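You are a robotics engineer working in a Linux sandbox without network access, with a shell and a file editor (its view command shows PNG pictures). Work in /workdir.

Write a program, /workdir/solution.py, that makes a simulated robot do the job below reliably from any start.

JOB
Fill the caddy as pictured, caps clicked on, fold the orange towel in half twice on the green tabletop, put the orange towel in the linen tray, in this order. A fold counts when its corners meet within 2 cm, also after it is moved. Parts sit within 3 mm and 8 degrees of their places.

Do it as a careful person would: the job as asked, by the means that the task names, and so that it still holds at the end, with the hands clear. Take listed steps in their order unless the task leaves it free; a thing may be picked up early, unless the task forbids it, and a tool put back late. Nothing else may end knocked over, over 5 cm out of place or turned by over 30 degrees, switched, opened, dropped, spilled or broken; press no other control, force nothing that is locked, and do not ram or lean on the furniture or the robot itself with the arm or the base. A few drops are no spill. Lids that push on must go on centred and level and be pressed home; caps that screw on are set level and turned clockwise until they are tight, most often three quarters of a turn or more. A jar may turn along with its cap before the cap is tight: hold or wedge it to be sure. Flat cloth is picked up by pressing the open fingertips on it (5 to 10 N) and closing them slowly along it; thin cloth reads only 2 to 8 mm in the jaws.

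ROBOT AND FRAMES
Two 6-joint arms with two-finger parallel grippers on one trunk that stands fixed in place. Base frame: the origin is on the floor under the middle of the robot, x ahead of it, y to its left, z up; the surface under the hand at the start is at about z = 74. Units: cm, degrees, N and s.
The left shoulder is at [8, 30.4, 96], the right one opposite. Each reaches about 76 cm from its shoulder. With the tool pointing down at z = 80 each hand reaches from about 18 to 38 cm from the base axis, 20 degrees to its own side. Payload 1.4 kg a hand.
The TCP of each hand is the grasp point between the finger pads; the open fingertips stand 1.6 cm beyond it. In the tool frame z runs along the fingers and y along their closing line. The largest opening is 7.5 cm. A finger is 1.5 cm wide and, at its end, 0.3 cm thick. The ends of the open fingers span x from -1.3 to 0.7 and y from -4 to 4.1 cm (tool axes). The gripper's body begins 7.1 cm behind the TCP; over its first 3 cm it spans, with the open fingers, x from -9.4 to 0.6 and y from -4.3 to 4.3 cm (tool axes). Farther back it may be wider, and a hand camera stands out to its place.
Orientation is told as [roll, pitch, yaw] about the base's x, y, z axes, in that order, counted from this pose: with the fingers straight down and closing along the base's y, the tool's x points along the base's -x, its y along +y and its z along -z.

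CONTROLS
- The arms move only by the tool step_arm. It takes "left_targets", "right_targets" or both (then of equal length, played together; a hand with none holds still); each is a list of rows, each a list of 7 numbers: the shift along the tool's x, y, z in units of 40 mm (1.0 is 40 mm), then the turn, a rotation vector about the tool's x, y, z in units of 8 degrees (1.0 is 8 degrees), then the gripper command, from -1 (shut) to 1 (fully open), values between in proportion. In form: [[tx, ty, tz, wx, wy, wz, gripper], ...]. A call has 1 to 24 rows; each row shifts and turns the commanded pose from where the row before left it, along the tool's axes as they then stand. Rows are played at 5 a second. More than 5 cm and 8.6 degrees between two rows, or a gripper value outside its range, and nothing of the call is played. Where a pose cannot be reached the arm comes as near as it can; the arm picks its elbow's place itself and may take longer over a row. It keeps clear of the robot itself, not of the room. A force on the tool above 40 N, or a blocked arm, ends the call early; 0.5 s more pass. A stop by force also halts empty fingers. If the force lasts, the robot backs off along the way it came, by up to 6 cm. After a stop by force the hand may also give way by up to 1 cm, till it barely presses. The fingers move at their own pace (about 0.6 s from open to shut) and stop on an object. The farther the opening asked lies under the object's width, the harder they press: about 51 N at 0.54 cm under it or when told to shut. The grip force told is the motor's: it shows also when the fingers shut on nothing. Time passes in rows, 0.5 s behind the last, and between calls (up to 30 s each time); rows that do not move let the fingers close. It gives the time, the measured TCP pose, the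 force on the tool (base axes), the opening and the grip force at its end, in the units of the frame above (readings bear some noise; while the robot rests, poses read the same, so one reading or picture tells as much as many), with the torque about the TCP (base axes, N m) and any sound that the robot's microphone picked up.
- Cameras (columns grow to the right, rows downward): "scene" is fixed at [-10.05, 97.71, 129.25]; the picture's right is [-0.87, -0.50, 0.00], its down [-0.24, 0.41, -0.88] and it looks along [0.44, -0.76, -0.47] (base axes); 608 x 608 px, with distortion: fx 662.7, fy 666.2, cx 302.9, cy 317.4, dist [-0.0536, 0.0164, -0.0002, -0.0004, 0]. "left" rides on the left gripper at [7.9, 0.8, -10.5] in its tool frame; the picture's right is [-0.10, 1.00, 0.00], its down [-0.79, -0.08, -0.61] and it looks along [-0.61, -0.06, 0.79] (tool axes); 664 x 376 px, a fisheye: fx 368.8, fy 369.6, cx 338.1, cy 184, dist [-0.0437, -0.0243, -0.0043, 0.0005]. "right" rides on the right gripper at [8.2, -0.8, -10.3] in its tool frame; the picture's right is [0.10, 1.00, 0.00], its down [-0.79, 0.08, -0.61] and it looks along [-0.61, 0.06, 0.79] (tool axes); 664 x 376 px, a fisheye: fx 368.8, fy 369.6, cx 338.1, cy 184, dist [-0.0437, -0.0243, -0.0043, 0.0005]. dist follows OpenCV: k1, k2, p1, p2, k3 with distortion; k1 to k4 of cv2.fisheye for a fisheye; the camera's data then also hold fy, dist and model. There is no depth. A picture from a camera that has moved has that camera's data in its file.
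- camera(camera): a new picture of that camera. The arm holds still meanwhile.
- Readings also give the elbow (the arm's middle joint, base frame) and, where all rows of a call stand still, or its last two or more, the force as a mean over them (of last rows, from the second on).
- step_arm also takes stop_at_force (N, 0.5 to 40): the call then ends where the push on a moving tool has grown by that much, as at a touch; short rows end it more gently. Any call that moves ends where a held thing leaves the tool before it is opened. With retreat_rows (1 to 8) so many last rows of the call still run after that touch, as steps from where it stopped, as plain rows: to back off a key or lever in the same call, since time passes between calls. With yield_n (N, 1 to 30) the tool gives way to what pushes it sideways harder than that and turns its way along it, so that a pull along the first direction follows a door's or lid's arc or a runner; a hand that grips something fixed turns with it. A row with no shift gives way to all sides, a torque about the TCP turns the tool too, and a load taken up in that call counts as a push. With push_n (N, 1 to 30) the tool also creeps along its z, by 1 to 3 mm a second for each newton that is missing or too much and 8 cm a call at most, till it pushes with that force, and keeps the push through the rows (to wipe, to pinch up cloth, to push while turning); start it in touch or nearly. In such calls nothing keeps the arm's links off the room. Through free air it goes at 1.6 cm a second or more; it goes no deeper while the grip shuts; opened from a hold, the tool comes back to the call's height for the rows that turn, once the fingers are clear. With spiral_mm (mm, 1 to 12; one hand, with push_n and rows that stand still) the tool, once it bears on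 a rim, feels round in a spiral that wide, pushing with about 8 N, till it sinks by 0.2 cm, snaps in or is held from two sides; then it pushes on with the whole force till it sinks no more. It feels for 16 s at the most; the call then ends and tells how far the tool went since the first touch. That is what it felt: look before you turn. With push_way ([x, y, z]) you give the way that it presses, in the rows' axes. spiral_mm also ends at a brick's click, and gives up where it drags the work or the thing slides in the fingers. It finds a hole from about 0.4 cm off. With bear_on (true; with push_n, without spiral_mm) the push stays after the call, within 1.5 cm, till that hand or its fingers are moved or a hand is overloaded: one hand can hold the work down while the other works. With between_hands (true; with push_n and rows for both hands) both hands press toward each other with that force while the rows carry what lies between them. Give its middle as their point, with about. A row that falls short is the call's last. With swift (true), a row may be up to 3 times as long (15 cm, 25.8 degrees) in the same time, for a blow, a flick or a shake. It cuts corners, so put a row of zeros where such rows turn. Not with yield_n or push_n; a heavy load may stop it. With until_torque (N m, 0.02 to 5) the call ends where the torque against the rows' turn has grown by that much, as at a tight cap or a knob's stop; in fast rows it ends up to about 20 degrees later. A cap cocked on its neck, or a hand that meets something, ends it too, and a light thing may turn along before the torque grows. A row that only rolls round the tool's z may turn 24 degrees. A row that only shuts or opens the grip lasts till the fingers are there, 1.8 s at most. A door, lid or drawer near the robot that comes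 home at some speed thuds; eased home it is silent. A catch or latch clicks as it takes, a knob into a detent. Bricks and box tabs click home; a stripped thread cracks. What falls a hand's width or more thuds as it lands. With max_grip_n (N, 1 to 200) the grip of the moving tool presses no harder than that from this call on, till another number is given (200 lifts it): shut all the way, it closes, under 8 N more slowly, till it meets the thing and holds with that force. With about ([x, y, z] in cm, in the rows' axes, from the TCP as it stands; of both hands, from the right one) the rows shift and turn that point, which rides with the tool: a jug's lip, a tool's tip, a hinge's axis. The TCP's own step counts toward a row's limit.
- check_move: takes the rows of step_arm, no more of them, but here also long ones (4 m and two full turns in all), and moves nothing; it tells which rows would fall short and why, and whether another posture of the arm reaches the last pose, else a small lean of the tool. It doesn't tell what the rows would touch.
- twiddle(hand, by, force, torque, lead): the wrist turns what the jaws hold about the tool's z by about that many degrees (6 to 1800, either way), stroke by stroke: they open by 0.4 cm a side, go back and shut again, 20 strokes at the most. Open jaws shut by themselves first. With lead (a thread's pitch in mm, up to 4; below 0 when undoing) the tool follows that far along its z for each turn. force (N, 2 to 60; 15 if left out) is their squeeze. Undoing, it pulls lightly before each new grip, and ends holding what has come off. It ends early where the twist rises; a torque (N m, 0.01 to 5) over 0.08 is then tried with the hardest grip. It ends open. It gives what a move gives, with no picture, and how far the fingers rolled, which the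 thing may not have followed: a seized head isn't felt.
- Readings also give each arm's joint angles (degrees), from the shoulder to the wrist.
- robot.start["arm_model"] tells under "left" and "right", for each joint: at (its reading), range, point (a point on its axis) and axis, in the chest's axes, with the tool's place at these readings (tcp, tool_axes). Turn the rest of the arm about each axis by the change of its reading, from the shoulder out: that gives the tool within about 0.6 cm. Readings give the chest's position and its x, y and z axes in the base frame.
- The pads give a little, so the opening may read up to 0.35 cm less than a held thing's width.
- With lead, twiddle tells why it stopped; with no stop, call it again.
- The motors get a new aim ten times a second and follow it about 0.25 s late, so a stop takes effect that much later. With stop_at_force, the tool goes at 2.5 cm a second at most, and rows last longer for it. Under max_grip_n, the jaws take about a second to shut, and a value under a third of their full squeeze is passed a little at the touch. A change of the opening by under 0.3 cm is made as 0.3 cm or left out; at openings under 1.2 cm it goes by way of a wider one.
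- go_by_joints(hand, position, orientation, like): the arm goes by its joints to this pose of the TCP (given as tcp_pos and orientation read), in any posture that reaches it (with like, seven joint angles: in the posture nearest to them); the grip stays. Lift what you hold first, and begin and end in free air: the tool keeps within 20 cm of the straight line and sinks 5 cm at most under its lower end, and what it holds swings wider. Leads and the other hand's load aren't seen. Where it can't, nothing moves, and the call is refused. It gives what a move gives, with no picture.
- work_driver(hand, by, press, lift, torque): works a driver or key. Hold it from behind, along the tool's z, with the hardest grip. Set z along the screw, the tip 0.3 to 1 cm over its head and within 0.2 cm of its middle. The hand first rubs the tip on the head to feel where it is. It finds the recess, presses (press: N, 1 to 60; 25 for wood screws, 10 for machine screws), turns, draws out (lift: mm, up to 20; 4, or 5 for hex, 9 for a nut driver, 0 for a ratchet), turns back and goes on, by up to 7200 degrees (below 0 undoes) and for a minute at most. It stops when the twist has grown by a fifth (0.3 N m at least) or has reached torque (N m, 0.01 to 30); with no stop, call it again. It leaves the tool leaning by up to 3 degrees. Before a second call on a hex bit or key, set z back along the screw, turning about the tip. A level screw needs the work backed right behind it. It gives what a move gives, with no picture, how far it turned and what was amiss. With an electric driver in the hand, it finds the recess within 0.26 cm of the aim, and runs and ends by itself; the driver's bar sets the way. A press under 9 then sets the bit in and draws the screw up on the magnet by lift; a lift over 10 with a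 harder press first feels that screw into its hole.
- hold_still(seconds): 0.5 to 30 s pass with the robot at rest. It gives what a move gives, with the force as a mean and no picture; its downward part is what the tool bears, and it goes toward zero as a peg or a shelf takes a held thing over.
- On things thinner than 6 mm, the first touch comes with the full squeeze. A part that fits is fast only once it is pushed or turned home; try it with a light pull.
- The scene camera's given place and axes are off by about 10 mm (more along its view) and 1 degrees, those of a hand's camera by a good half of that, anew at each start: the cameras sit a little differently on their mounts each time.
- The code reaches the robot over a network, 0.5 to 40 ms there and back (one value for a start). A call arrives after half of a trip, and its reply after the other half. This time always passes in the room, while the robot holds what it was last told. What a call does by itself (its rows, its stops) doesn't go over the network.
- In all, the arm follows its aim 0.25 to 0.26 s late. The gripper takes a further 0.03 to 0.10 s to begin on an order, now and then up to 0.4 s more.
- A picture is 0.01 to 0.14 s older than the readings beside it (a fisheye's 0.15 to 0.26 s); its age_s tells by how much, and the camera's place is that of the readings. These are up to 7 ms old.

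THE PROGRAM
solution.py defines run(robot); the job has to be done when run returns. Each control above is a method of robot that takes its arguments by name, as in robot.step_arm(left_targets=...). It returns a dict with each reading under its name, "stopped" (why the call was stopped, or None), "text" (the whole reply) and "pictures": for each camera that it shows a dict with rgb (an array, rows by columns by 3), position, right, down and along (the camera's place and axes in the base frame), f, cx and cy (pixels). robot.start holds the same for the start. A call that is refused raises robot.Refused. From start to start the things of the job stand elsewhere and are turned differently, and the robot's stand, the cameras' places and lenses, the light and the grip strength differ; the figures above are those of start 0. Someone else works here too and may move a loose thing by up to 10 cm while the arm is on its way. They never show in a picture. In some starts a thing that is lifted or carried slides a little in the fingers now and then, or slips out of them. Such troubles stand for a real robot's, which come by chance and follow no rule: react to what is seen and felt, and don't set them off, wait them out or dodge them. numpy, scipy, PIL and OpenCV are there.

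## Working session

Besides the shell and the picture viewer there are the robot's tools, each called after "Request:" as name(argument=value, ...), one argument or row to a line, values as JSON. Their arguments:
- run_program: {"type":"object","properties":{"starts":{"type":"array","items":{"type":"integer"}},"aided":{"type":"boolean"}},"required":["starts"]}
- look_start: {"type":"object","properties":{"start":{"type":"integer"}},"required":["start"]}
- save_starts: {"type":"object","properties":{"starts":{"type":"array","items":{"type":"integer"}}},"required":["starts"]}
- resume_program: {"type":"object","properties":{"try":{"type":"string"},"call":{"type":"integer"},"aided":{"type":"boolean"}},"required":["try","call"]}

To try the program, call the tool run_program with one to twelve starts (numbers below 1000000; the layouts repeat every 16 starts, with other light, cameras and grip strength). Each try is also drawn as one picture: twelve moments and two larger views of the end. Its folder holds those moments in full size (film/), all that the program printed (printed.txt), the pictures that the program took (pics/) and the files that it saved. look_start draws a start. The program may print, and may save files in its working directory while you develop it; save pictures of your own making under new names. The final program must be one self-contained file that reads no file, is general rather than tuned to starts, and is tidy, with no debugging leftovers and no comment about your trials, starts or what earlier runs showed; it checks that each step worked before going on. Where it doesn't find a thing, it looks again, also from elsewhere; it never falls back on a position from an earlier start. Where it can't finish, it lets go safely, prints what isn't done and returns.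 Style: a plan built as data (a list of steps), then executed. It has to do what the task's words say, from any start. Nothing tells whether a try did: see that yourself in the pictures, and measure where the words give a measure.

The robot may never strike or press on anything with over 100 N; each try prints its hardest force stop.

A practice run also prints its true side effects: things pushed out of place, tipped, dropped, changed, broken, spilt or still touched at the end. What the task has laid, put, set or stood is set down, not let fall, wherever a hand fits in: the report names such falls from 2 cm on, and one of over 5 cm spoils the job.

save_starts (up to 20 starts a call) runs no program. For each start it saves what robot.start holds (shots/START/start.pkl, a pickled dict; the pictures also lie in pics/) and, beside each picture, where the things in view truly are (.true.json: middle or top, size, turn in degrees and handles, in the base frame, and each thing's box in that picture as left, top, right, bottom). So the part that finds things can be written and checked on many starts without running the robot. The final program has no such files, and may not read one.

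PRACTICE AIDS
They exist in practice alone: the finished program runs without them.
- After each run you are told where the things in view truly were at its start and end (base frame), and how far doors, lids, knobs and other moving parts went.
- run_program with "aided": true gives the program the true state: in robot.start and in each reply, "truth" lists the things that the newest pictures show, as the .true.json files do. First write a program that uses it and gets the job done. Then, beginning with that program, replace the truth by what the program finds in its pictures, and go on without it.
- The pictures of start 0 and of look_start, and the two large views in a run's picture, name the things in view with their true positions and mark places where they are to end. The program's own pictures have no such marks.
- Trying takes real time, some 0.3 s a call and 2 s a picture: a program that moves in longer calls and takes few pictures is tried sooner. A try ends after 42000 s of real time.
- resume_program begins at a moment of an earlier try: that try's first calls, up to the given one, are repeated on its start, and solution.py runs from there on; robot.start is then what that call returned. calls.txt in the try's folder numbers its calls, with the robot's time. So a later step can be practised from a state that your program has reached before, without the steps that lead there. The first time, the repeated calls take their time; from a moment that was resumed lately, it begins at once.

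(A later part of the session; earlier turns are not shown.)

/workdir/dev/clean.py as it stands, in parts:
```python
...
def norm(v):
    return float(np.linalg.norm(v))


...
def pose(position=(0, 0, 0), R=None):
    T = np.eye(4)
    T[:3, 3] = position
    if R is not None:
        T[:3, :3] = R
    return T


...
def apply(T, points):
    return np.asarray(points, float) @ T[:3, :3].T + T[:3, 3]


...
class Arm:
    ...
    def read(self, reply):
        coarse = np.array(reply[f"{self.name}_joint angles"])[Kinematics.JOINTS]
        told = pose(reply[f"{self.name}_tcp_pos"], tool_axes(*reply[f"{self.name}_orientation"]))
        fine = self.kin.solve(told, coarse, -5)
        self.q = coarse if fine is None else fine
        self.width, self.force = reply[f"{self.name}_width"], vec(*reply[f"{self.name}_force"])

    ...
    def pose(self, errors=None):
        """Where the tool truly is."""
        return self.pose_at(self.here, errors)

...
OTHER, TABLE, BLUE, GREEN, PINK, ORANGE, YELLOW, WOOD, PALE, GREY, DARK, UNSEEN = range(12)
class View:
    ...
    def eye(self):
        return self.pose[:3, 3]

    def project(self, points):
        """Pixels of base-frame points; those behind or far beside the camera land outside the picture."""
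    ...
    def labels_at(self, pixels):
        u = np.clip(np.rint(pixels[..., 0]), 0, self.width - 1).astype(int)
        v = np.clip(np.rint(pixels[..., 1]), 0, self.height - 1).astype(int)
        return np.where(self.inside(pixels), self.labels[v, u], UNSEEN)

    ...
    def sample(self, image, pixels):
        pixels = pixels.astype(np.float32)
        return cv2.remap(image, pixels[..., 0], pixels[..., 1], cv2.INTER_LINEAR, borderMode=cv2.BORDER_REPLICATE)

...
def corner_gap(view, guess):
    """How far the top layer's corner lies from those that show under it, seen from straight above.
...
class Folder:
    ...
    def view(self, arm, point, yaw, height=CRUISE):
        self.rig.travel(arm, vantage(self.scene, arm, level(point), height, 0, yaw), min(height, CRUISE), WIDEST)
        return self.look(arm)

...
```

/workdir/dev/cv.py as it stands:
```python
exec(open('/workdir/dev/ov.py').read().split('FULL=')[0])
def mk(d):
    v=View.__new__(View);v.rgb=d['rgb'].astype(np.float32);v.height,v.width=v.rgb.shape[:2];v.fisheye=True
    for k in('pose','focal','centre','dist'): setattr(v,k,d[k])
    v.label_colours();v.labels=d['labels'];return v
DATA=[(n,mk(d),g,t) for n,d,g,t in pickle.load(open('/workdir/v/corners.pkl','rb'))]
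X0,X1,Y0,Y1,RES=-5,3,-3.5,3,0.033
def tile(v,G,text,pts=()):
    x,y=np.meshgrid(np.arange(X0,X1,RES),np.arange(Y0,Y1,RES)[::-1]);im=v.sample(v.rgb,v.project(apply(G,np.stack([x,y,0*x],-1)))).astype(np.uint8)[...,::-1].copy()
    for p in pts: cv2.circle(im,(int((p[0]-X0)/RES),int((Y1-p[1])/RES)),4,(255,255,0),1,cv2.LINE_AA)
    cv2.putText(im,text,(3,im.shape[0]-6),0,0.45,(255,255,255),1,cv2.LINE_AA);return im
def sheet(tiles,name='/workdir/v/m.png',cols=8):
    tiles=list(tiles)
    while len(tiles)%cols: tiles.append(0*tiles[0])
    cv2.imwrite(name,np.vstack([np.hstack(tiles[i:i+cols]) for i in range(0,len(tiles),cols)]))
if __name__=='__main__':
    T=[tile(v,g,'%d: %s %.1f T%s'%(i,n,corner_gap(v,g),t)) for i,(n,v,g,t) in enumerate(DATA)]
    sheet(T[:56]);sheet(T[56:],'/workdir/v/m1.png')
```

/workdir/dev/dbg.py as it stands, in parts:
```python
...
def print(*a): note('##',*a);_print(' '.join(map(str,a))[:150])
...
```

View /workdir/v/m.png

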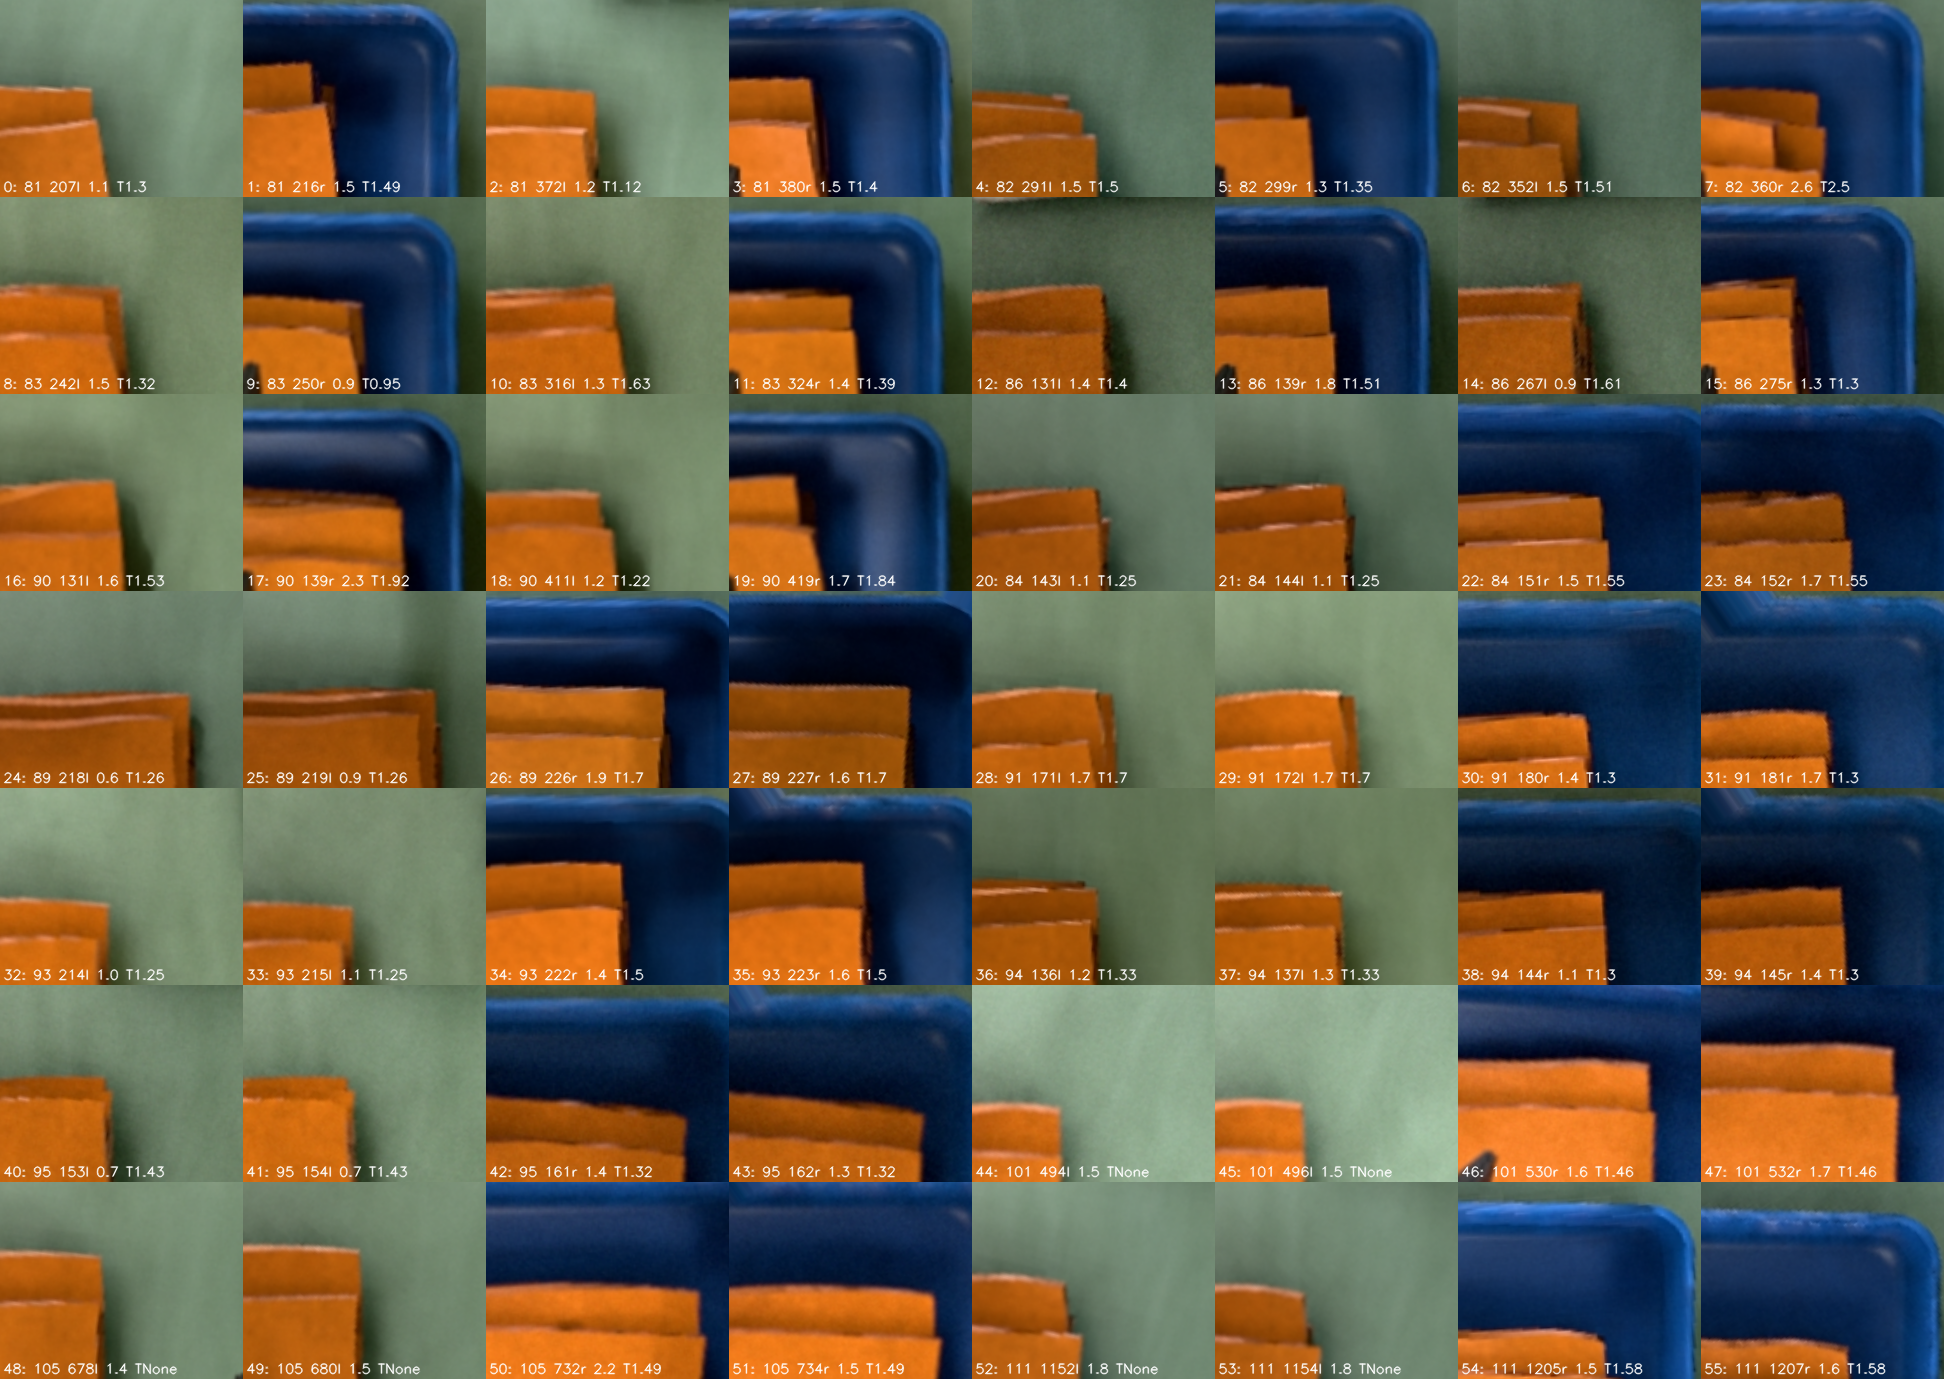

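View /workdir/v/m1.png

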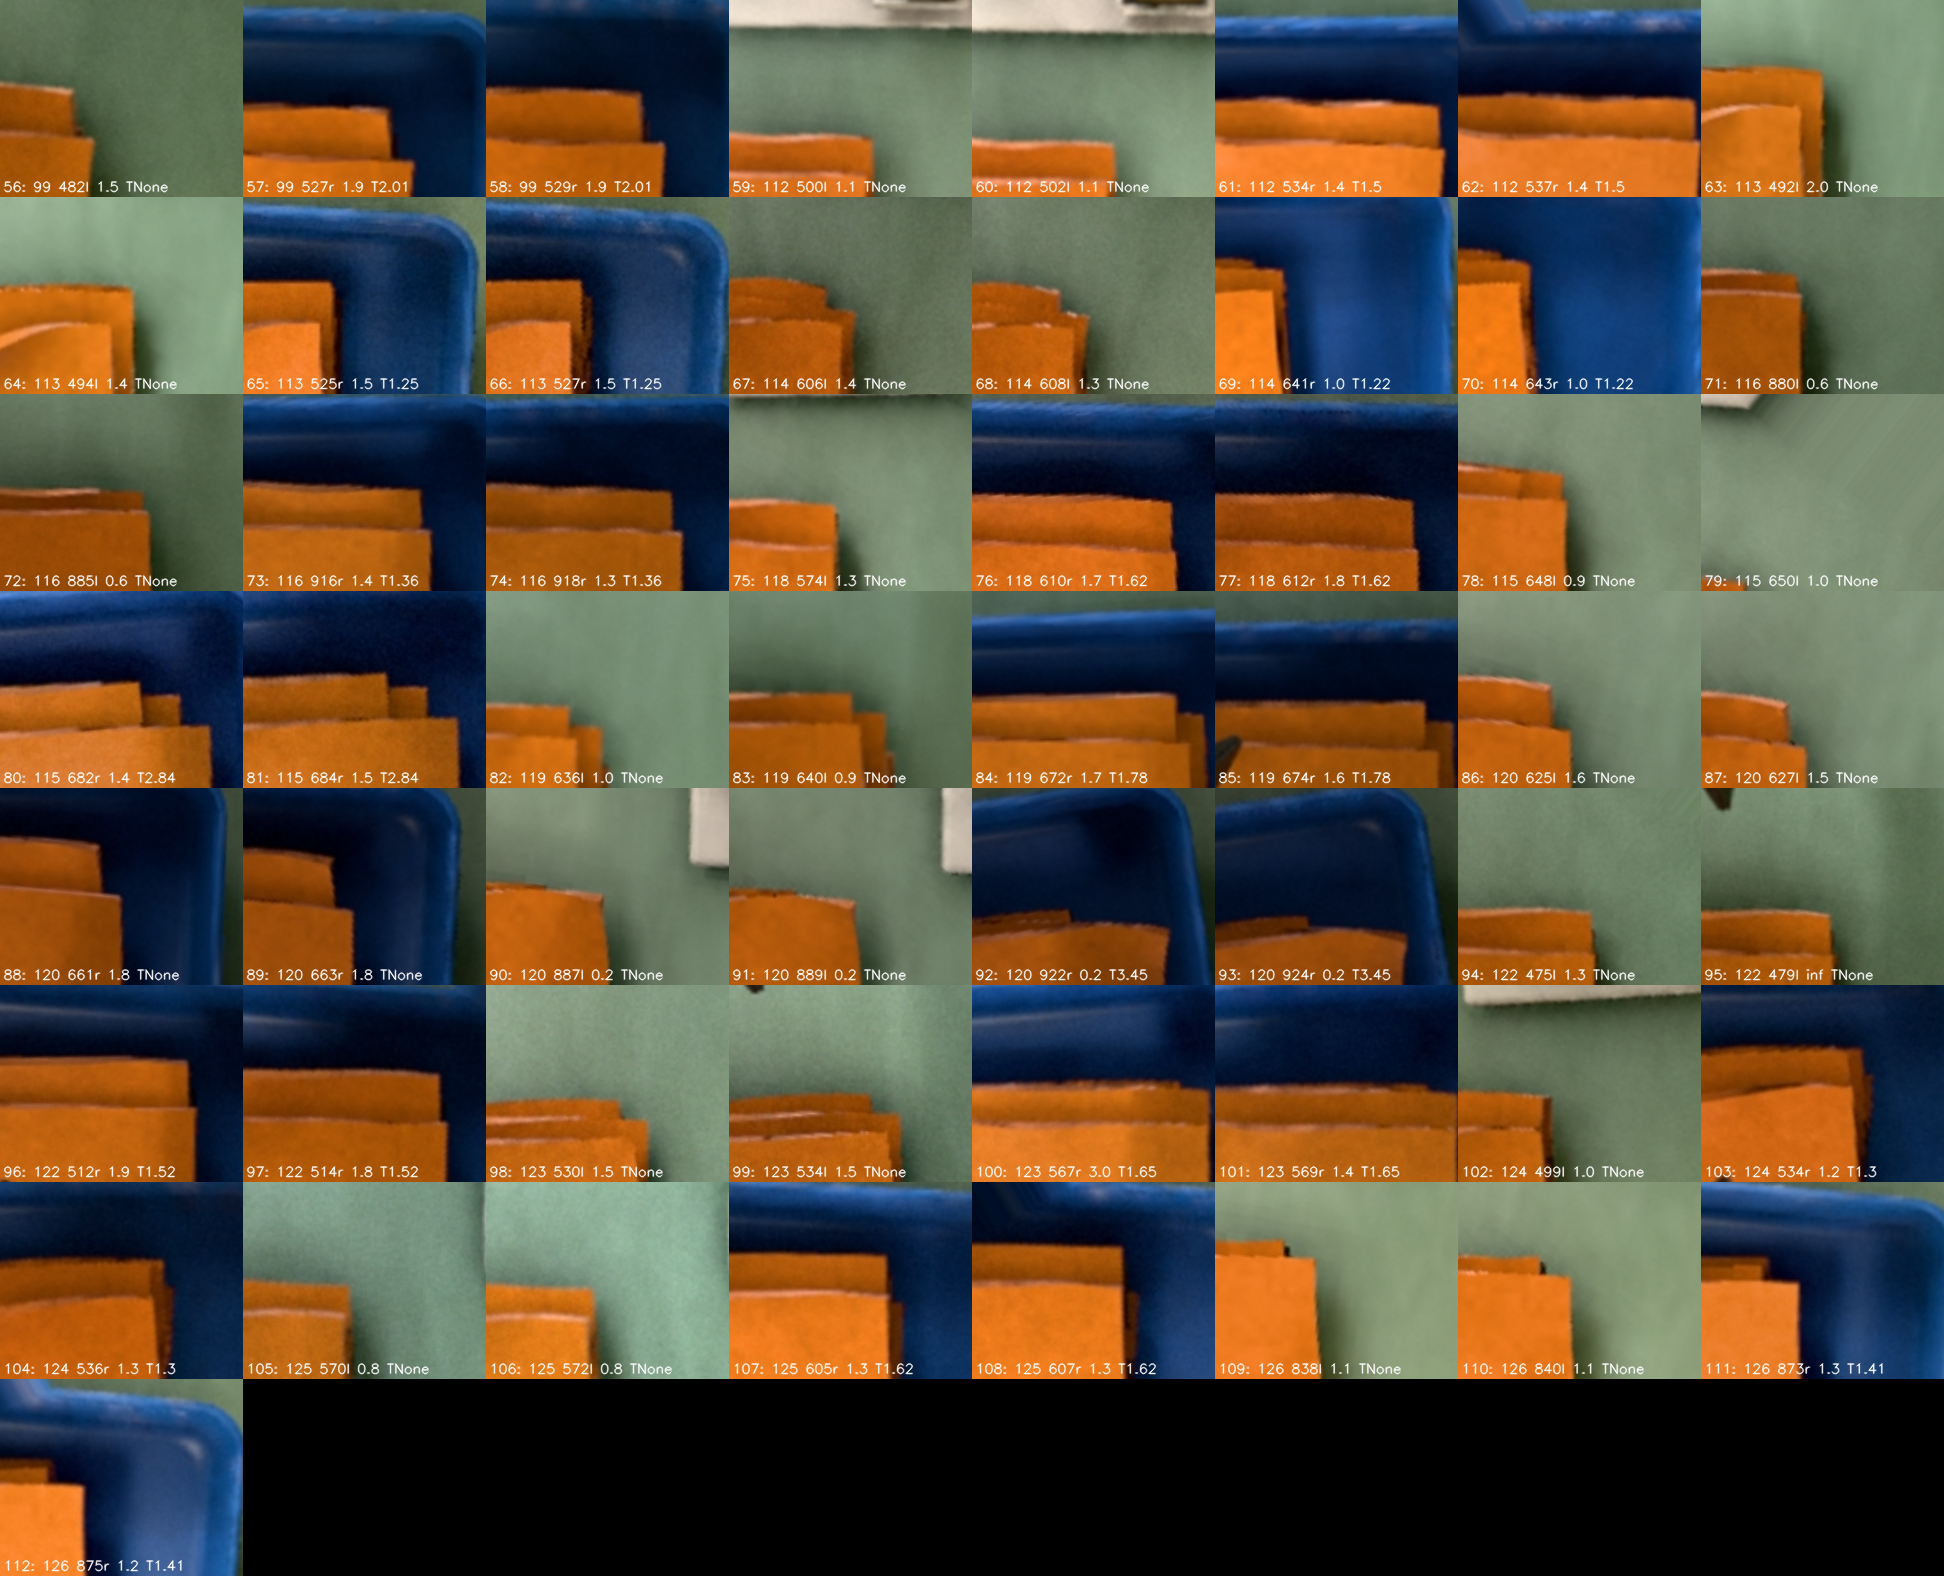

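```bash
cd /workdir && cat > dev/cn.py <<'E'
exec(open('/workdir/dev/cv.py').read().split("if __name__")[0])
def stacked_corners(view, guess):
    grid = np.arange(-9, 5, 0.08)
    x, y = np.meshgrid(grid, grid)
    pixels = view.project(apply(guess, np.stack([x, y, 0 * x], axis=-1)))
    seen = ndimage.binary_erosion(view.labels_at(pixels) != UNSEEN, iterations=4, border_value=1)
    cloth = ndimage.binary_opening(seen & (view.sample(view.ruddy, pixels) > 0.4), iterations=2)
    light = np.log(view.sample(view.rgb, pixels) + 40)

    def slope(axis, smooth):
        order = np.eye(3, dtype=int)[axis]
        return np.linalg.norm(ndimage.gaussian_filter(light, np.where(order, 1.5, (smooth, smooth, 0)), order), axis=2)

    def edges(axis, least, smooth=3.0):
        steep = slope(axis, smooth)
        return seen & (steep > max(least, 4 * np.median(steep[cloth]))) & (steep == ndimage.maximum_filter1d(steep, 9, axis))

    ends, sides = np.where(cloth, y, -99).max(axis=0), np.where(cloth, x, -99).max(axis=1)
    if min(ends.max(), sides.max()) < -3.5:
        return []
    side = np.median(sides[np.abs(grid - ends.max() + 3) < 1])
    columns = np.abs(grid - side + 1.3) < 0.7
    if not columns.any():
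        return []
    end = np.median(ends[columns])
    top_end = np.median(np.where(edges(0, 0.016) & (y > end - 4), y, end).min(axis=0)[columns])
    top_side = np.median(np.where(edges(1, 0.03) & (x > side - 3), x, side).min(axis=1)[np.abs(grid - top_end + 0.8) < 0.4])
    upright = edges(1, LEAST, 1.2) & (slope(1, 1.2) > RATIO*slope(0, 1.2)) & np.roll(cloth, 3, axis=1) & (y > top_end - 0.5) & (x > side - 5)
    parts, count = ndimage.label(upright, np.ones((3, 3)))
    lower = [(grid[columns].mean(), grid[rows].max() + 0.1) for rows, columns in ndimage.find_objects(parts) if len(grid[rows]) >= LONG]
    return [(top_side, top_end), *lower]
LEAST,RATIO,LONG=0.02,0.8,2
if __name__=='__main__':
    T=[];X0,X1,Y0,Y1=-5.5,2,-2,3
    for i,(n,v,g,t) in enumerate(DATA):
        P=np.array(stacked_corners(v,g)).reshape(-1,2);c=P[0] if len(P) else np.zeros(2);gap=cdist(P,P).max(initial=0)
        T.append(tile(v,g@pose((*c,0)),'%d: %s %.1f>%.2f T%s'%(i,n.split()[0],corner_gap(v,g),gap,t),P-c))
    sheet(T,cols=9)
E
python3 dev/cn.py
```

```text
(no output)
```

View /workdir/v/m.png

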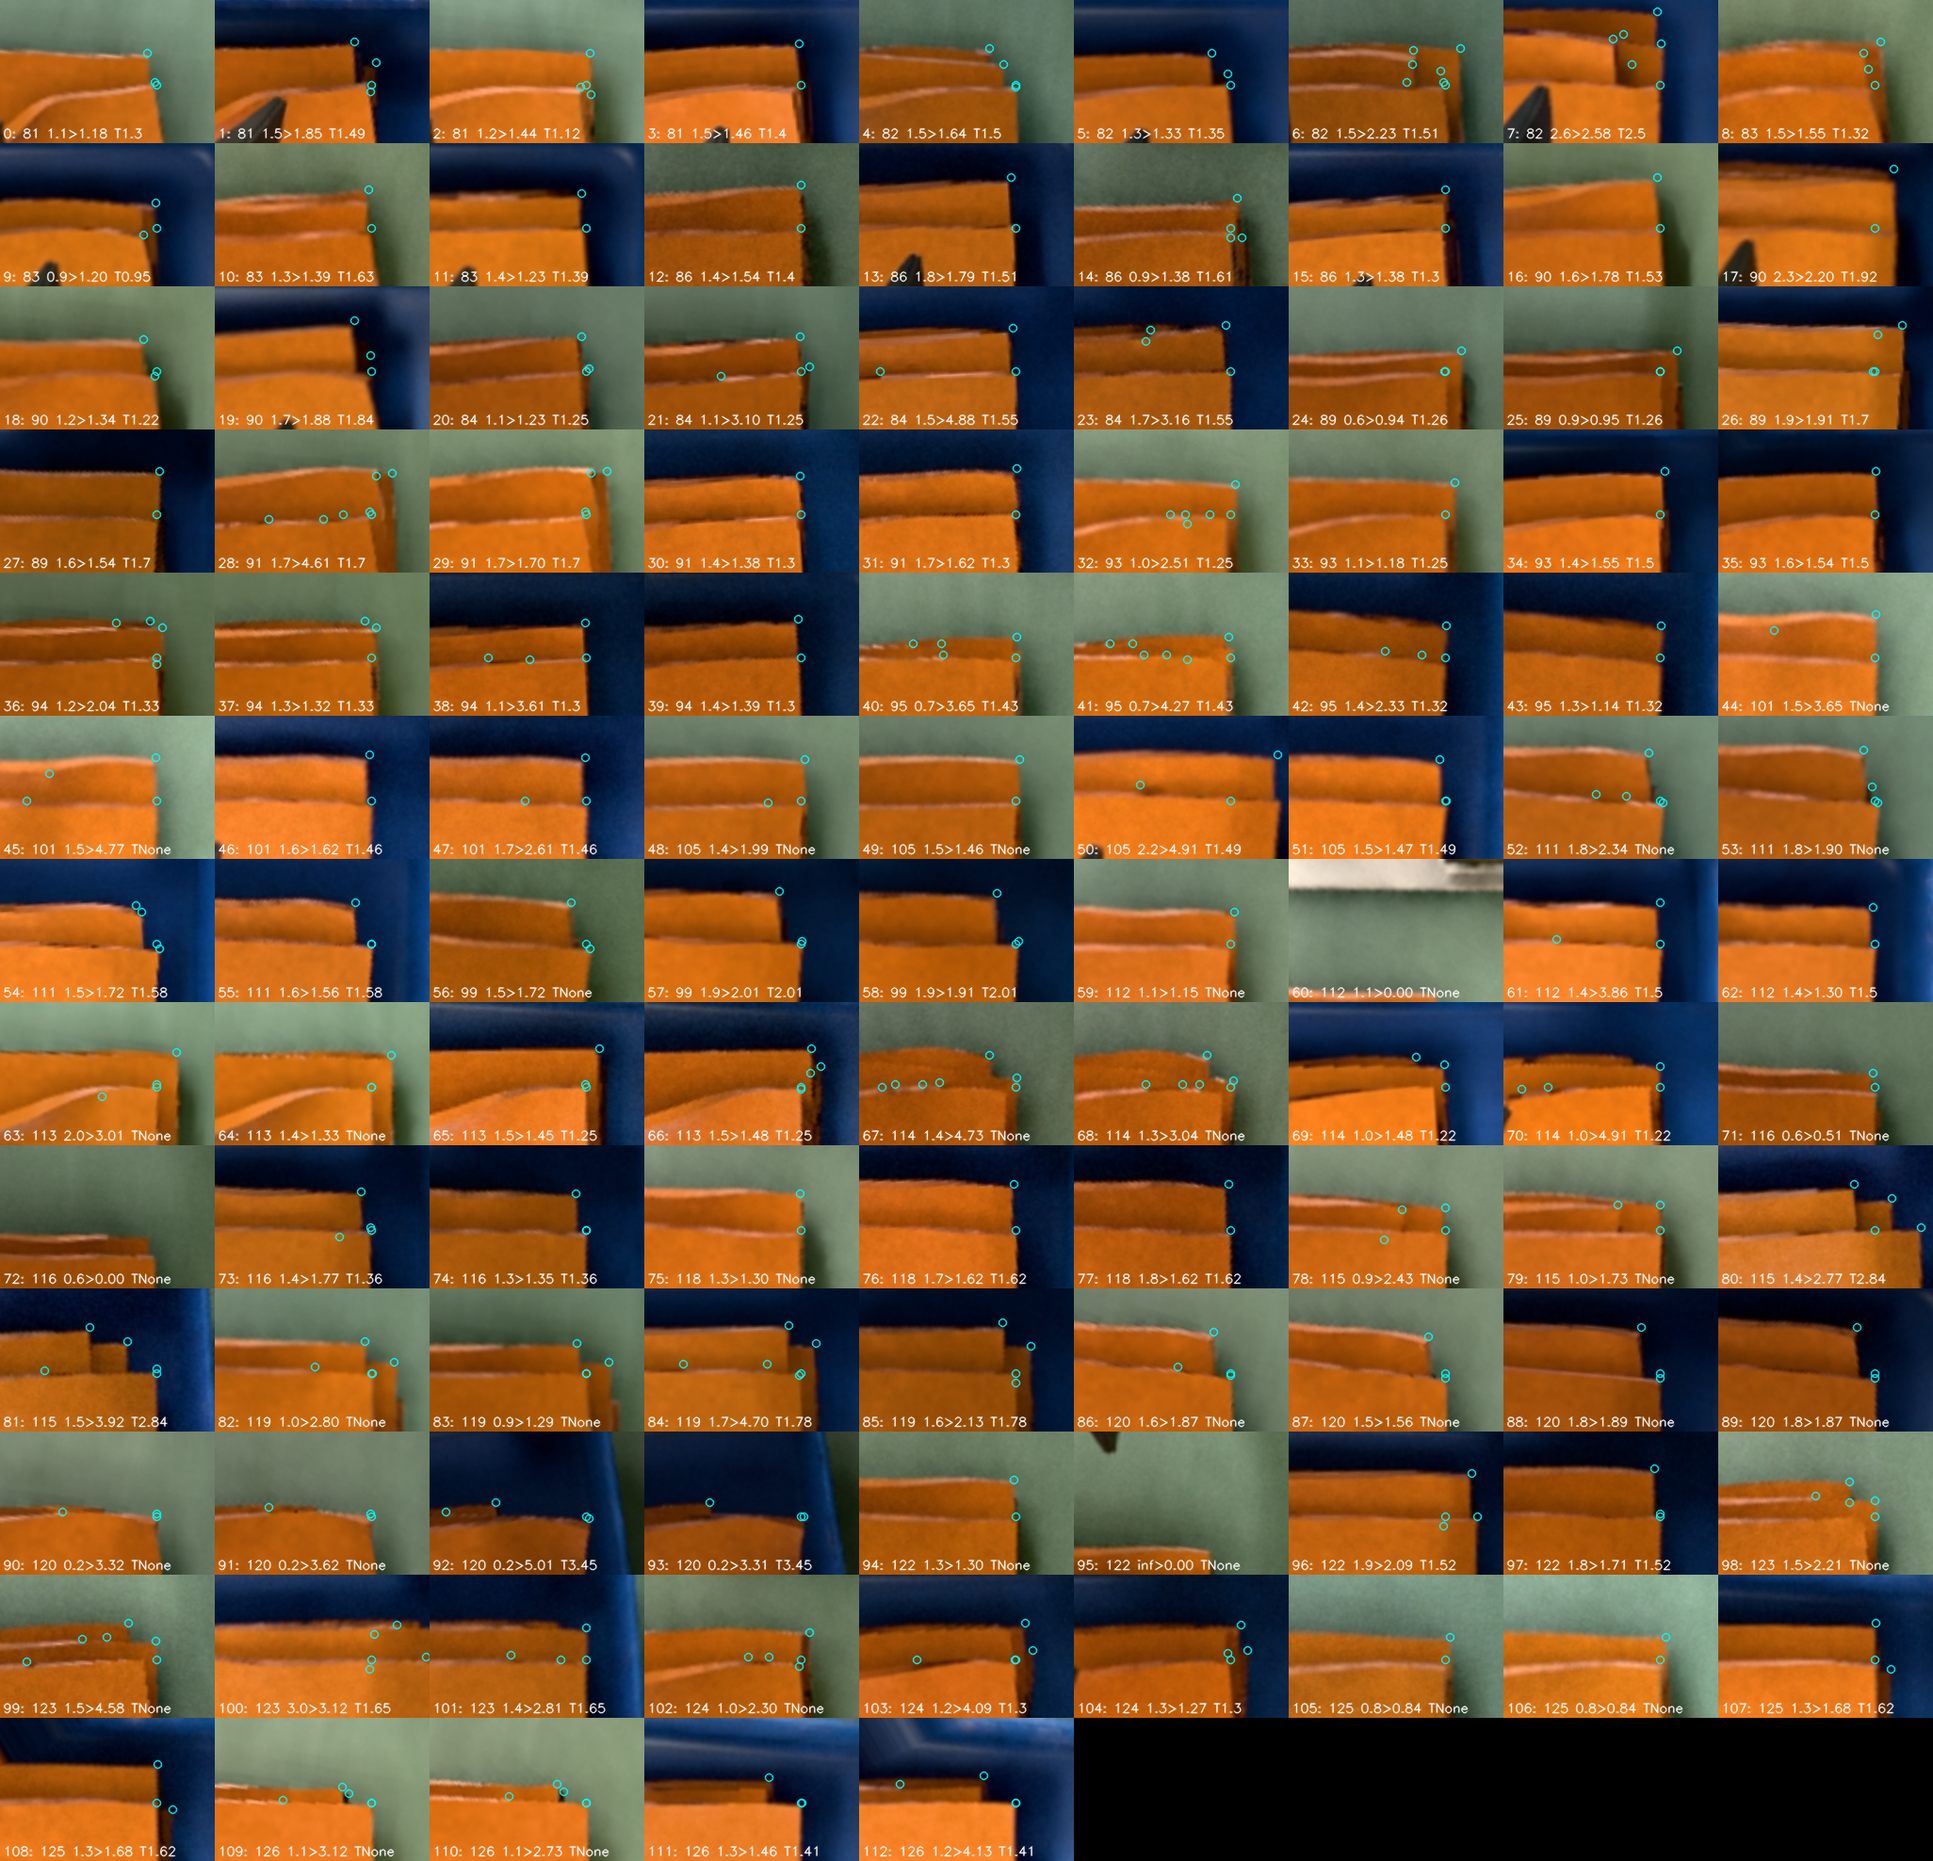

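```bash
cd /workdir && cat > dev/cn.py <<'E'
exec(open('/workdir/dev/cv.py').read().split("if __name__")[0])
def largest(mask):
    parts, _ = ndimage.label(mask)
    return parts == 1 + np.argmax(np.bincount(parts.ravel(), minlength=2)[1:])
def stacked_corners(view, guess):
    grid = np.arange(-9, 5, 0.08)
    x, y = np.meshgrid(grid, grid)
    pixels = view.project(apply(guess, np.stack([x, y, 0 * x], axis=-1)))
    seen = ndimage.binary_erosion(view.labels_at(pixels) != UNSEEN, iterations=4, border_value=1)
    cloth = largest(ndimage.binary_opening(seen & (view.sample(view.ruddy, pixels) > 0.4), iterations=2))
    light = np.log(view.sample(view.rgb, pixels) + 40)

    def slope(axis, smooth, colours=3):
        order = np.eye(3, dtype=int)[axis]
        return np.linalg.norm(ndimage.gaussian_filter(light[...,:colours], np.where(order, 1.5, (smooth, smooth, 0)), order), axis=2)

    def ridges(steep, axis, least):
        return seen & (steep > max(least, 4 * np.median(steep[cloth]))) & (steep == ndimage.maximum_filter1d(steep, 9, axis))

    ends, sides = np.where(cloth, y, -99).max(axis=0), np.where(cloth, x, -99).max(axis=1)
    if min(ends.max(), sides.max()) < -3.5:
        return []
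    side = np.median(sides[np.abs(grid - ends.max() + 3) < 1])
    columns = np.abs(grid - side + 1.3) < 0.7
    if not columns.any():
        return []
    end = np.median(ends[columns])
    top_end = np.median(np.where(ridges(slope(0,3),0, 0.016) & (y > end - 4), y, end).min(axis=0)[columns])
    top_side = np.median(np.where(ridges(slope(1,3),1, 0.03) & (x > side - 3), x, side).min(axis=1)[np.abs(grid - top_end + 0.8) < 0.4])
    steep=slope(1,1.2,2)
    upright = ridges(steep,1, LEAST) & (steep > RATIO*slope(0, 1.2,2)) & np.roll(cloth, 3, axis=1) & (y > top_end - 0.5) & (x > side - 5)
    parts, count = ndimage.label(upright, np.ones((3, 3)))
    lower = [(x[parts==k][-1], y[parts==k][-1] + 0.1,steep[parts==k].sum()) for k in range(1,count+1)]
    return [(top_side, top_end,9), *lower]
LEAST,RATIO=0.012,0.8
if __name__=='__main__':
    T=[];X0,X1,Y0,Y1=-5.5,2,-2,3
    for i,(n,v,g,t) in enumerate(DATA):
        P=np.array(stacked_corners(v,g)).reshape(-1,3);c=P[0,:2] if len(P) else np.zeros(2)
        gaps=[cdist(Q,Q).max(initial=0) for Q in (P[P[:,2]>k,:2] for k in (0.06,0.09,0.12,0.16,0.25))]
        print(i,n,'old %.2f'%corner_gap(v,g),np.array(gaps),t)
E
python3 dev/cn.py
```

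```text
0 81 207l old 1.07 [1.17 1.17 1.17 1.17 1.17] 1.3
1 81 216r old 1.53 [1.85 1.85 1.85 1.85 1.85] 1.49
2 81 372l old 1.18 [1.4 1.4 1.4 1.4 1.4] 1.12
3 81 380r old 1.50 [1.47 1.47 1.47 1.47 1.47] 1.4
4 82 291l old 1.46 [1.62 1.62 1.62 1.62 1.62] 1.5
5 82 299r old 1.27 [1.35 1.35 1.35 1.35 1.35] 1.35
6 82 352l old 1.45 [1.66 1.66 1.66 1.66 1.66] 1.51
7 82 360r old 2.62 [5.02 5.02 5.02 2.58 2.58] 2.5
8 83 242l old 1.50 [1.55 1.55 1.55 1.55 1.55] 1.32
9 83 250r old 0.94 [1.19 1.19 1.19 1.19 1.19] 0.95
10 83 316l old 1.28 [1.4 1.4 1.4 1.4 1.4] 1.63
11 83 324r old 1.42 [1.24 1.24 1.24 1.24 1.24] 1.39
12 86 131l old 1.42 [1.54 1.54 1.54 1.54 1.54] 1.4
13 86 139r old 1.83 [1.8 1.8 1.8 1.8 1.8] 1.51
14 86 267l old 0.90 [1.4 1.4 1.4 1.4 1.4] 1.61
15 86 275r old 1.27 [1.38 1.38 1.38 1.38 1.38] 1.3
16 90 131l old 1.60 [1.8 1.8 1.8 1.8 1.8] 1.53
17 90 139r old 2.29 [2.45 2.15 2.15 2.15 2.15] 1.92
18 90 411l old 1.20 [1.37 1.37 1.37 1.37 1.37] 1.22
19 90 419r old 1.73 [1.89 1.89 1.89 1.89 1.89] 1.84
20 84 143l old 1.15 [1.28 1.28 1.28 1.28 1.28] 1.25
21 84 144l old 1.11 [3.04 3.04 3.04 3.04 1.22] 1.25
22 84 151r old 1.52 [4.72 4.72 4.72 4.72 1.56] 1.55
23 84 152r old 1.68 [1.67 1.67 1.67 1.67 1.67] 1.55
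24 89 218l old 0.60 [1.18 1.18 0.93 0.93 0.93] 1.26
25 89 219l old 0.90 [1.01 0.98 0.98 0.98 0.98] 1.26
26 89 226r old 1.91 [2.09 2.09 2.09 1.93 1.93] 1.7
27 89 227r old 1.60 [1.54 1.54 1.54 1.54 1.54] 1.7
28 91 171l old 1.74 [1.63 1.63 1.63 1.63 1.63] 1.7
29 91 172l old 1.68 [1.67 1.67 1.67 1.67 1.67] 1.7
30 91 180r old 1.42 [2.58 1.39 1.39 1.39 1.39] 1.3
31 91 181r old 1.66 [1.62 1.62 1.62 1.62 1.62] 1.3
32 93 214l old 1.03 [2.2  2.2  1.09 1.09 1.09] 1.25
33 93 215l old 1.13 [1.48 1.48 1.48 1.48 1.48] 1.25
34 93 222r old 1.43 [1.54 1.54 1.54 1.54 1.54] 1.5
35 93 223r old 1.59 [1.54 1.54 1.54 1.54 1.54] 1.5
36 94 136l old 1.18 [1.84 1.84 1.84 1.84 1.15] 1.33
37 94 137l old 1.26 [1.29 1.29 1.29 1.29 1.29] 1.33
38 94 144r old 1.10 [3.54 1.22 1.22 1.22 1.22] 1.3
39 94 145r old 1.42 [1.39 1.39 1.39 1.39 1.39] 1.3
40 95 153l old 0.70 [0.74 0.74 0.74 0.74 0.74] 1.43
41 95 154l old 0.74 [2.16 2.16 0.84 0.84 0.84] 1.43
42 95 161r old 1.42 [1.14 1.14 1.14 1.14 1.14] 1.32
43 95 162r old 1.34 [1.14 1.14 1.14 1.14 1.14] 1.32
44 101 494l old 1.50 [3.65 1.54 1.54 1.54 1.54] None
45 101 496l old 1.50 [4.63 3.89 3.89 1.55 1.55] None
46 101 530r old 1.58 [1.63 1.63 1.63 1.63 1.63] 1.46
47 101 532r old 1.66 [1.55 1.55 1.55 1.55 1.55] 1.46
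48 105 678l old 1.42 [1.46 1.46 1.46 1.46 1.46] None
49 105 680l old 1.50 [1.46 1.46 1.46 1.46 1.46] None
50 105 732r old 2.25 [4.85 4.85 2.22 2.22 2.22] 1.49
51 105 734r old 1.51 [1.48 1.48 1.48 1.48 1.48] 1.49
52 111 1152l old 1.75 [1.85 1.85 1.85 1.85 1.85] None
53 111 1154l old 1.80 [4.5  1.92 1.92 1.92 1.92] None
54 111 1205r old 1.48 [3.94 1.72 1.72 1.72 1.72] 1.58
55 111 1207r old 1.60 [1.56 1.56 1.56 1.56 1.56] 1.58
56 99 482l old 1.48 [1.75 1.75 1.75 1.75 1.75] None
57 99 527r old 1.93 [2.02 2.02 2.02 2.02 2.02] 2.01
58 99 529r old 1.88 [1.92 1.92 1.92 1.92 1.92] 2.01
59 112 500l old 1.10 [1.23 1.23 1.23 1.23 1.23] None
60 112 502l old 1.13 [1.53 1.53 1.53 1.53 1.53] None
61 112 534r old 1.42 [1.46 1.46 1.46 1.46 1.46] 1.5
62 112 537r old 1.42 [1.31 1.31 1.31 1.31 1.31] 1.5
63 113 492l old 2.02 [3.01 1.38 1.38 1.38 1.38] None
64 113 494l old 1.43 [1.38 1.38 1.38 1.38 1.38] None
65 113 525r old 1.50 [1.44 1.44 1.44 1.44 1.44] 1.25
66 113 527r old 1.50 [1.63 1.63 1.63 1.63 1.63] 1.25
67 114 606l old 1.41 [4.89 4.32 1.5  1.5  1.5 ] None
68 114 608l old 1.35 [3.12 3.12 3.12 3.12 1.39] None
69 114 641r old 1.05 [1.48 1.48 1.48 1.48 1.48] 1.22
70 114 643r old 1.05 [4.87 4.87 4.87 4.87 0.74] 1.22
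71 116 880l old 0.56 [0.6 0.6 0.6 0.6 0.6] None
72 116 885l old 0.59 [1.84 1.84 1.84 0.7  0.7 ] None
73 116 916r old 1.36 [1.68 1.68 1.44 1.44 1.44] 1.36
74 116 918r old 1.30 [1.36 1.36 1.36 1.36 1.36] 1.36
75 118 574l old 1.34 [1.38 1.38 1.38 1.38 1.38] None
76 118 610r old 1.67 [2.04 1.63 1.63 1.63 1.63] 1.62
77 118 612r old 1.76 [1.63 1.63 1.63 1.63 1.63] 1.62
78 115 648l old 0.87 [1.62 1.62 1.62 1.62 1.62] None
79 115 650l old 1.02 [1.7 1.7 1.7 1.7 1.7] None
80 115 682r old 1.40 [4.4  2.77 2.77 2.77 2.77] 2.84
81 115 684r old 1.46 [2.9 2.9 2.9 2.9 2.9] 2.84
82 119 636l old 0.97 [2.87 1.26 1.26 1.26 1.26] None
83 119 640l old 0.85 [1.29 1.29 1.29 1.29 1.29] None
84 119 672r old 1.69 [1.8 1.8 1.8 1.8 1.8] 1.78
85 119 674r old 1.61 [1.96 1.96 1.96 1.96 1.96] 1.78
86 120 625l old 1.59 [1.65 1.65 1.65 1.65 1.65] None
87 120 627l old 1.48 [1.68 1.68 1.68 1.68 1.68] None
88 120 661r old 1.75 [1.9 1.9 1.9 1.9 1.9] None
89 120 663r old 1.83 [1.87 1.87 1.87 1.87 1.87] None
90 120 887l old 0.18 [1.22 0.1  0.1  0.1  0.1 ] None
91 120 889l old 0.18 [0.1 0.1 0.1 0.1 0.1] None
92 120 922r old 0.20 [3.33 3.33 3.33 3.33 3.33] 3.45
93 120 924r old 0.18 [3.33 3.33 3.33 3.33 3.33] 3.45
94 122 475l old 1.35 [1.3 1.3 1.3 1.3 1.3] None
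95 122 479l old inf [2.62 1.3  1.3  1.3  1.3 ] None
96 122 512r old 1.88 [1.9  1.9  1.77 1.77 1.77] 1.52
97 122 514r old 1.84 [1.72 1.72 1.72 1.72 1.72] 1.52
98 123 530l old 1.52 [1.57 1.57 1.57 1.57 1.57] None
99 123 534l old 1.52 [2.84 1.66 1.66 1.66 1.66] None
100 123 567r old 2.96 [2.91 2.91 2.91 2.91 2.91] 1.65
101 123 569r old 1.42 [1.14 1.14 1.14 1.14 1.14] 1.65
102 124 499l old 1.04 [2.36 0.98 0.98 0.98 0.98] None
103 124 534r old 1.22 [4.09 1.34 1.34 1.34 1.34] 1.3
104 124 536r old 1.30 [1.26 1.26 1.26 1.26 1.26] 1.3
105 125 570l old 0.79 [0.84 0.84 0.84 0.84 0.84] None
106 125 572l old 0.78 [0.84 0.84 0.84 0.84 0.84] None
107 125 605r old 1.26 [1.77 1.77 1.77 1.77 1.3 ] 1.62
108 125 607r old 1.34 [1.7 1.7 1.7 1.7 1.7] 1.62
109 126 838l old 1.06 [1.19 1.19 1.19 1.19 1.19] None
110 126 840l old 1.10 [1.16 1.16 1.16 1.16 1.16] None
111 126 873r old 1.29 [1.42 1.42 1.42 1.42 1.42] 1.41
112 126 875r old 1.18 [1.43 1.43 1.43 1.43 1.43] 1.41
```

```bash
cd /workdir && grep -h -A0 "breadth" runs/09[123]*/log.txt | awk '{printf "%s/%s ", $4,$6} END {print ""}'; cat > dev/cb.py <<'E'
exec(open('/workdir/dev/cn.py').read().split("\nif __name__")[0])
T=[];X0,X1,Y0,Y1,RES=-19,2,-5,3,0.06
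for i,(n,v,g,t) in enumerate(DATA):
    if not n.endswith('l'): continue
    P=np.array(stacked_corners(v,g)).reshape(-1,3);c=P[0,:2]
    G=g@pose((*c,0));x,y=np.meshgrid(np.arange(-22,0,0.05),np.arange(-4,-1,0.2))
    px=v.project(apply(G,np.stack([x,y,0*x],-1)));m=(v.sample(v.ruddy,px)>0.4)&(v.labels_at(px)!=UNSEEN)
    b=-np.median(np.where(m,x,0).min(axis=1))
    T.append(tile(v,G,'%d: %s b %.2f'%(i,n.split()[0],b)))
sheet(T,cols=5)
E
python3 dev/cb.py
```

```text
14.25/0.0 / 15.19/0.0 / 15.63/0.0 / 15.19/0.0 / 15.19/2.8 / 15.26/1.4 / 15.74/0.0 / 15.46/0.0 / 14.85/0.0 / 15.46/0.0 / 15.46/3.3 / 16.02/0.0 / 16.35/0.0 / 14.99/0.0 / 14.93/0.0 / 14.99/0.0 / 14.99/3.3 / 15.06/0.0 / 15.52/0.0 / 14.64/0.0 / 14.68/1.2 / 14.64/0.0 / 14.64/3.3 / 14.63/0.0 / 15.65/0.0 / 14.41/0.0 / 14.23/0.0 / 14.75/0.0 / 15.25/0.0 / 14.75/0.0 / 14.75/3.3 / 16.0/0.0 / 15.66/0.0 / 14.43/0.0 / 14.59/1.6 / 14.43/0.0 / 14.43/3.3 / 16.56/0.0 / 15.04/0.0 / 15.23/0.0 / 15.04/0.0 / 15.04/3.2 / 15.95/0.0 / 15.71/0.0 / 14.39/0.0 / 15.27/0.0 / 14.39/0.0 / 14.39/0.0 / 16.03/0.0 / 15.62/0.0 / 15.1/0.0 / 14.54/0.0 / 15.1/0.0 / 15.1/3.3 / 14.87/0.0 / 15.0/0.0 / 14.59/0.0 / 14.15/1.2 / 14.86/0.0 / 14.76/0.0 / 14.86/0.0 / 14.86/0.0 / 15.3/0.0 / 15.64/0.0 / 14.87/0.0 / 14.96/1.2 / 14.87/0.0 / 14.87/2.8 / 15.49/0.0 / 15.89/0.0 / 14.96/0.0 / 15.1/0.0 / 14.96/0.0 / 14.96/3.3 / 15.13/1.1 / 15.51/0.0 / 14.34/0.0 / 14.75/0.0 / 14.99/0.0 / 14.75/0.0 / 14.75/3.0 / 14.84/0.0 / 15.84/0.0 / 14.9/0.0 / 15.42/0.0 / 14.9/0.0 / 14.9/1.7 / 15.77/1.4 / 16.0/0.0 / 15.18/0.0 / 14.32/0.0 / 15.14/0.0 / 14.39/0.0 / 15.14/0.0 / 15.14/3.2 / 16.65/1.3 / 14.99/0.0 / 15.37/1.3 / 14.99/0.0 / 14.99/2.1 / 15.89/0.0 / 15.66/0.0 / 14.89/0.0 / 15.04/0.0 / 14.89/0.0 / 14.89/3.3 / 15.43/1.0 / 15.83/0.0 / 14.61/0.0 / 14.92/0.0 / 14.61/0.0 / 14.61/3.3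 / 14.54/0.0 / 15.67/0.0 / 15.4/0.0 / 15.26/0.0 / 15.4/0.0 / 15.4/3.3 / 14.9/1.5 / 15.95/0.0 / 15.51/0.0 / 15.38/0.0 / 14.42/0.0 / 15.38/0.0 / 15.38/3.1 / 16.69/0.0 / 15.61/0.0 / 15.26/0.0 / 15.61/0.0 / 15.61/3.3 / 16.34/0.0 / 16.17/0.0 / 14.99/0.0 / 15.23/0.0 / 14.99/0.0 / 14.99/1.8 / 15.53/0.0 / 15.98/0.0 / 14.85/0.0 / 14.35/1.3 / 14.85/0.0 / 14.85/3.2 / 15.52/0.0 / 16.33/0.0 
```

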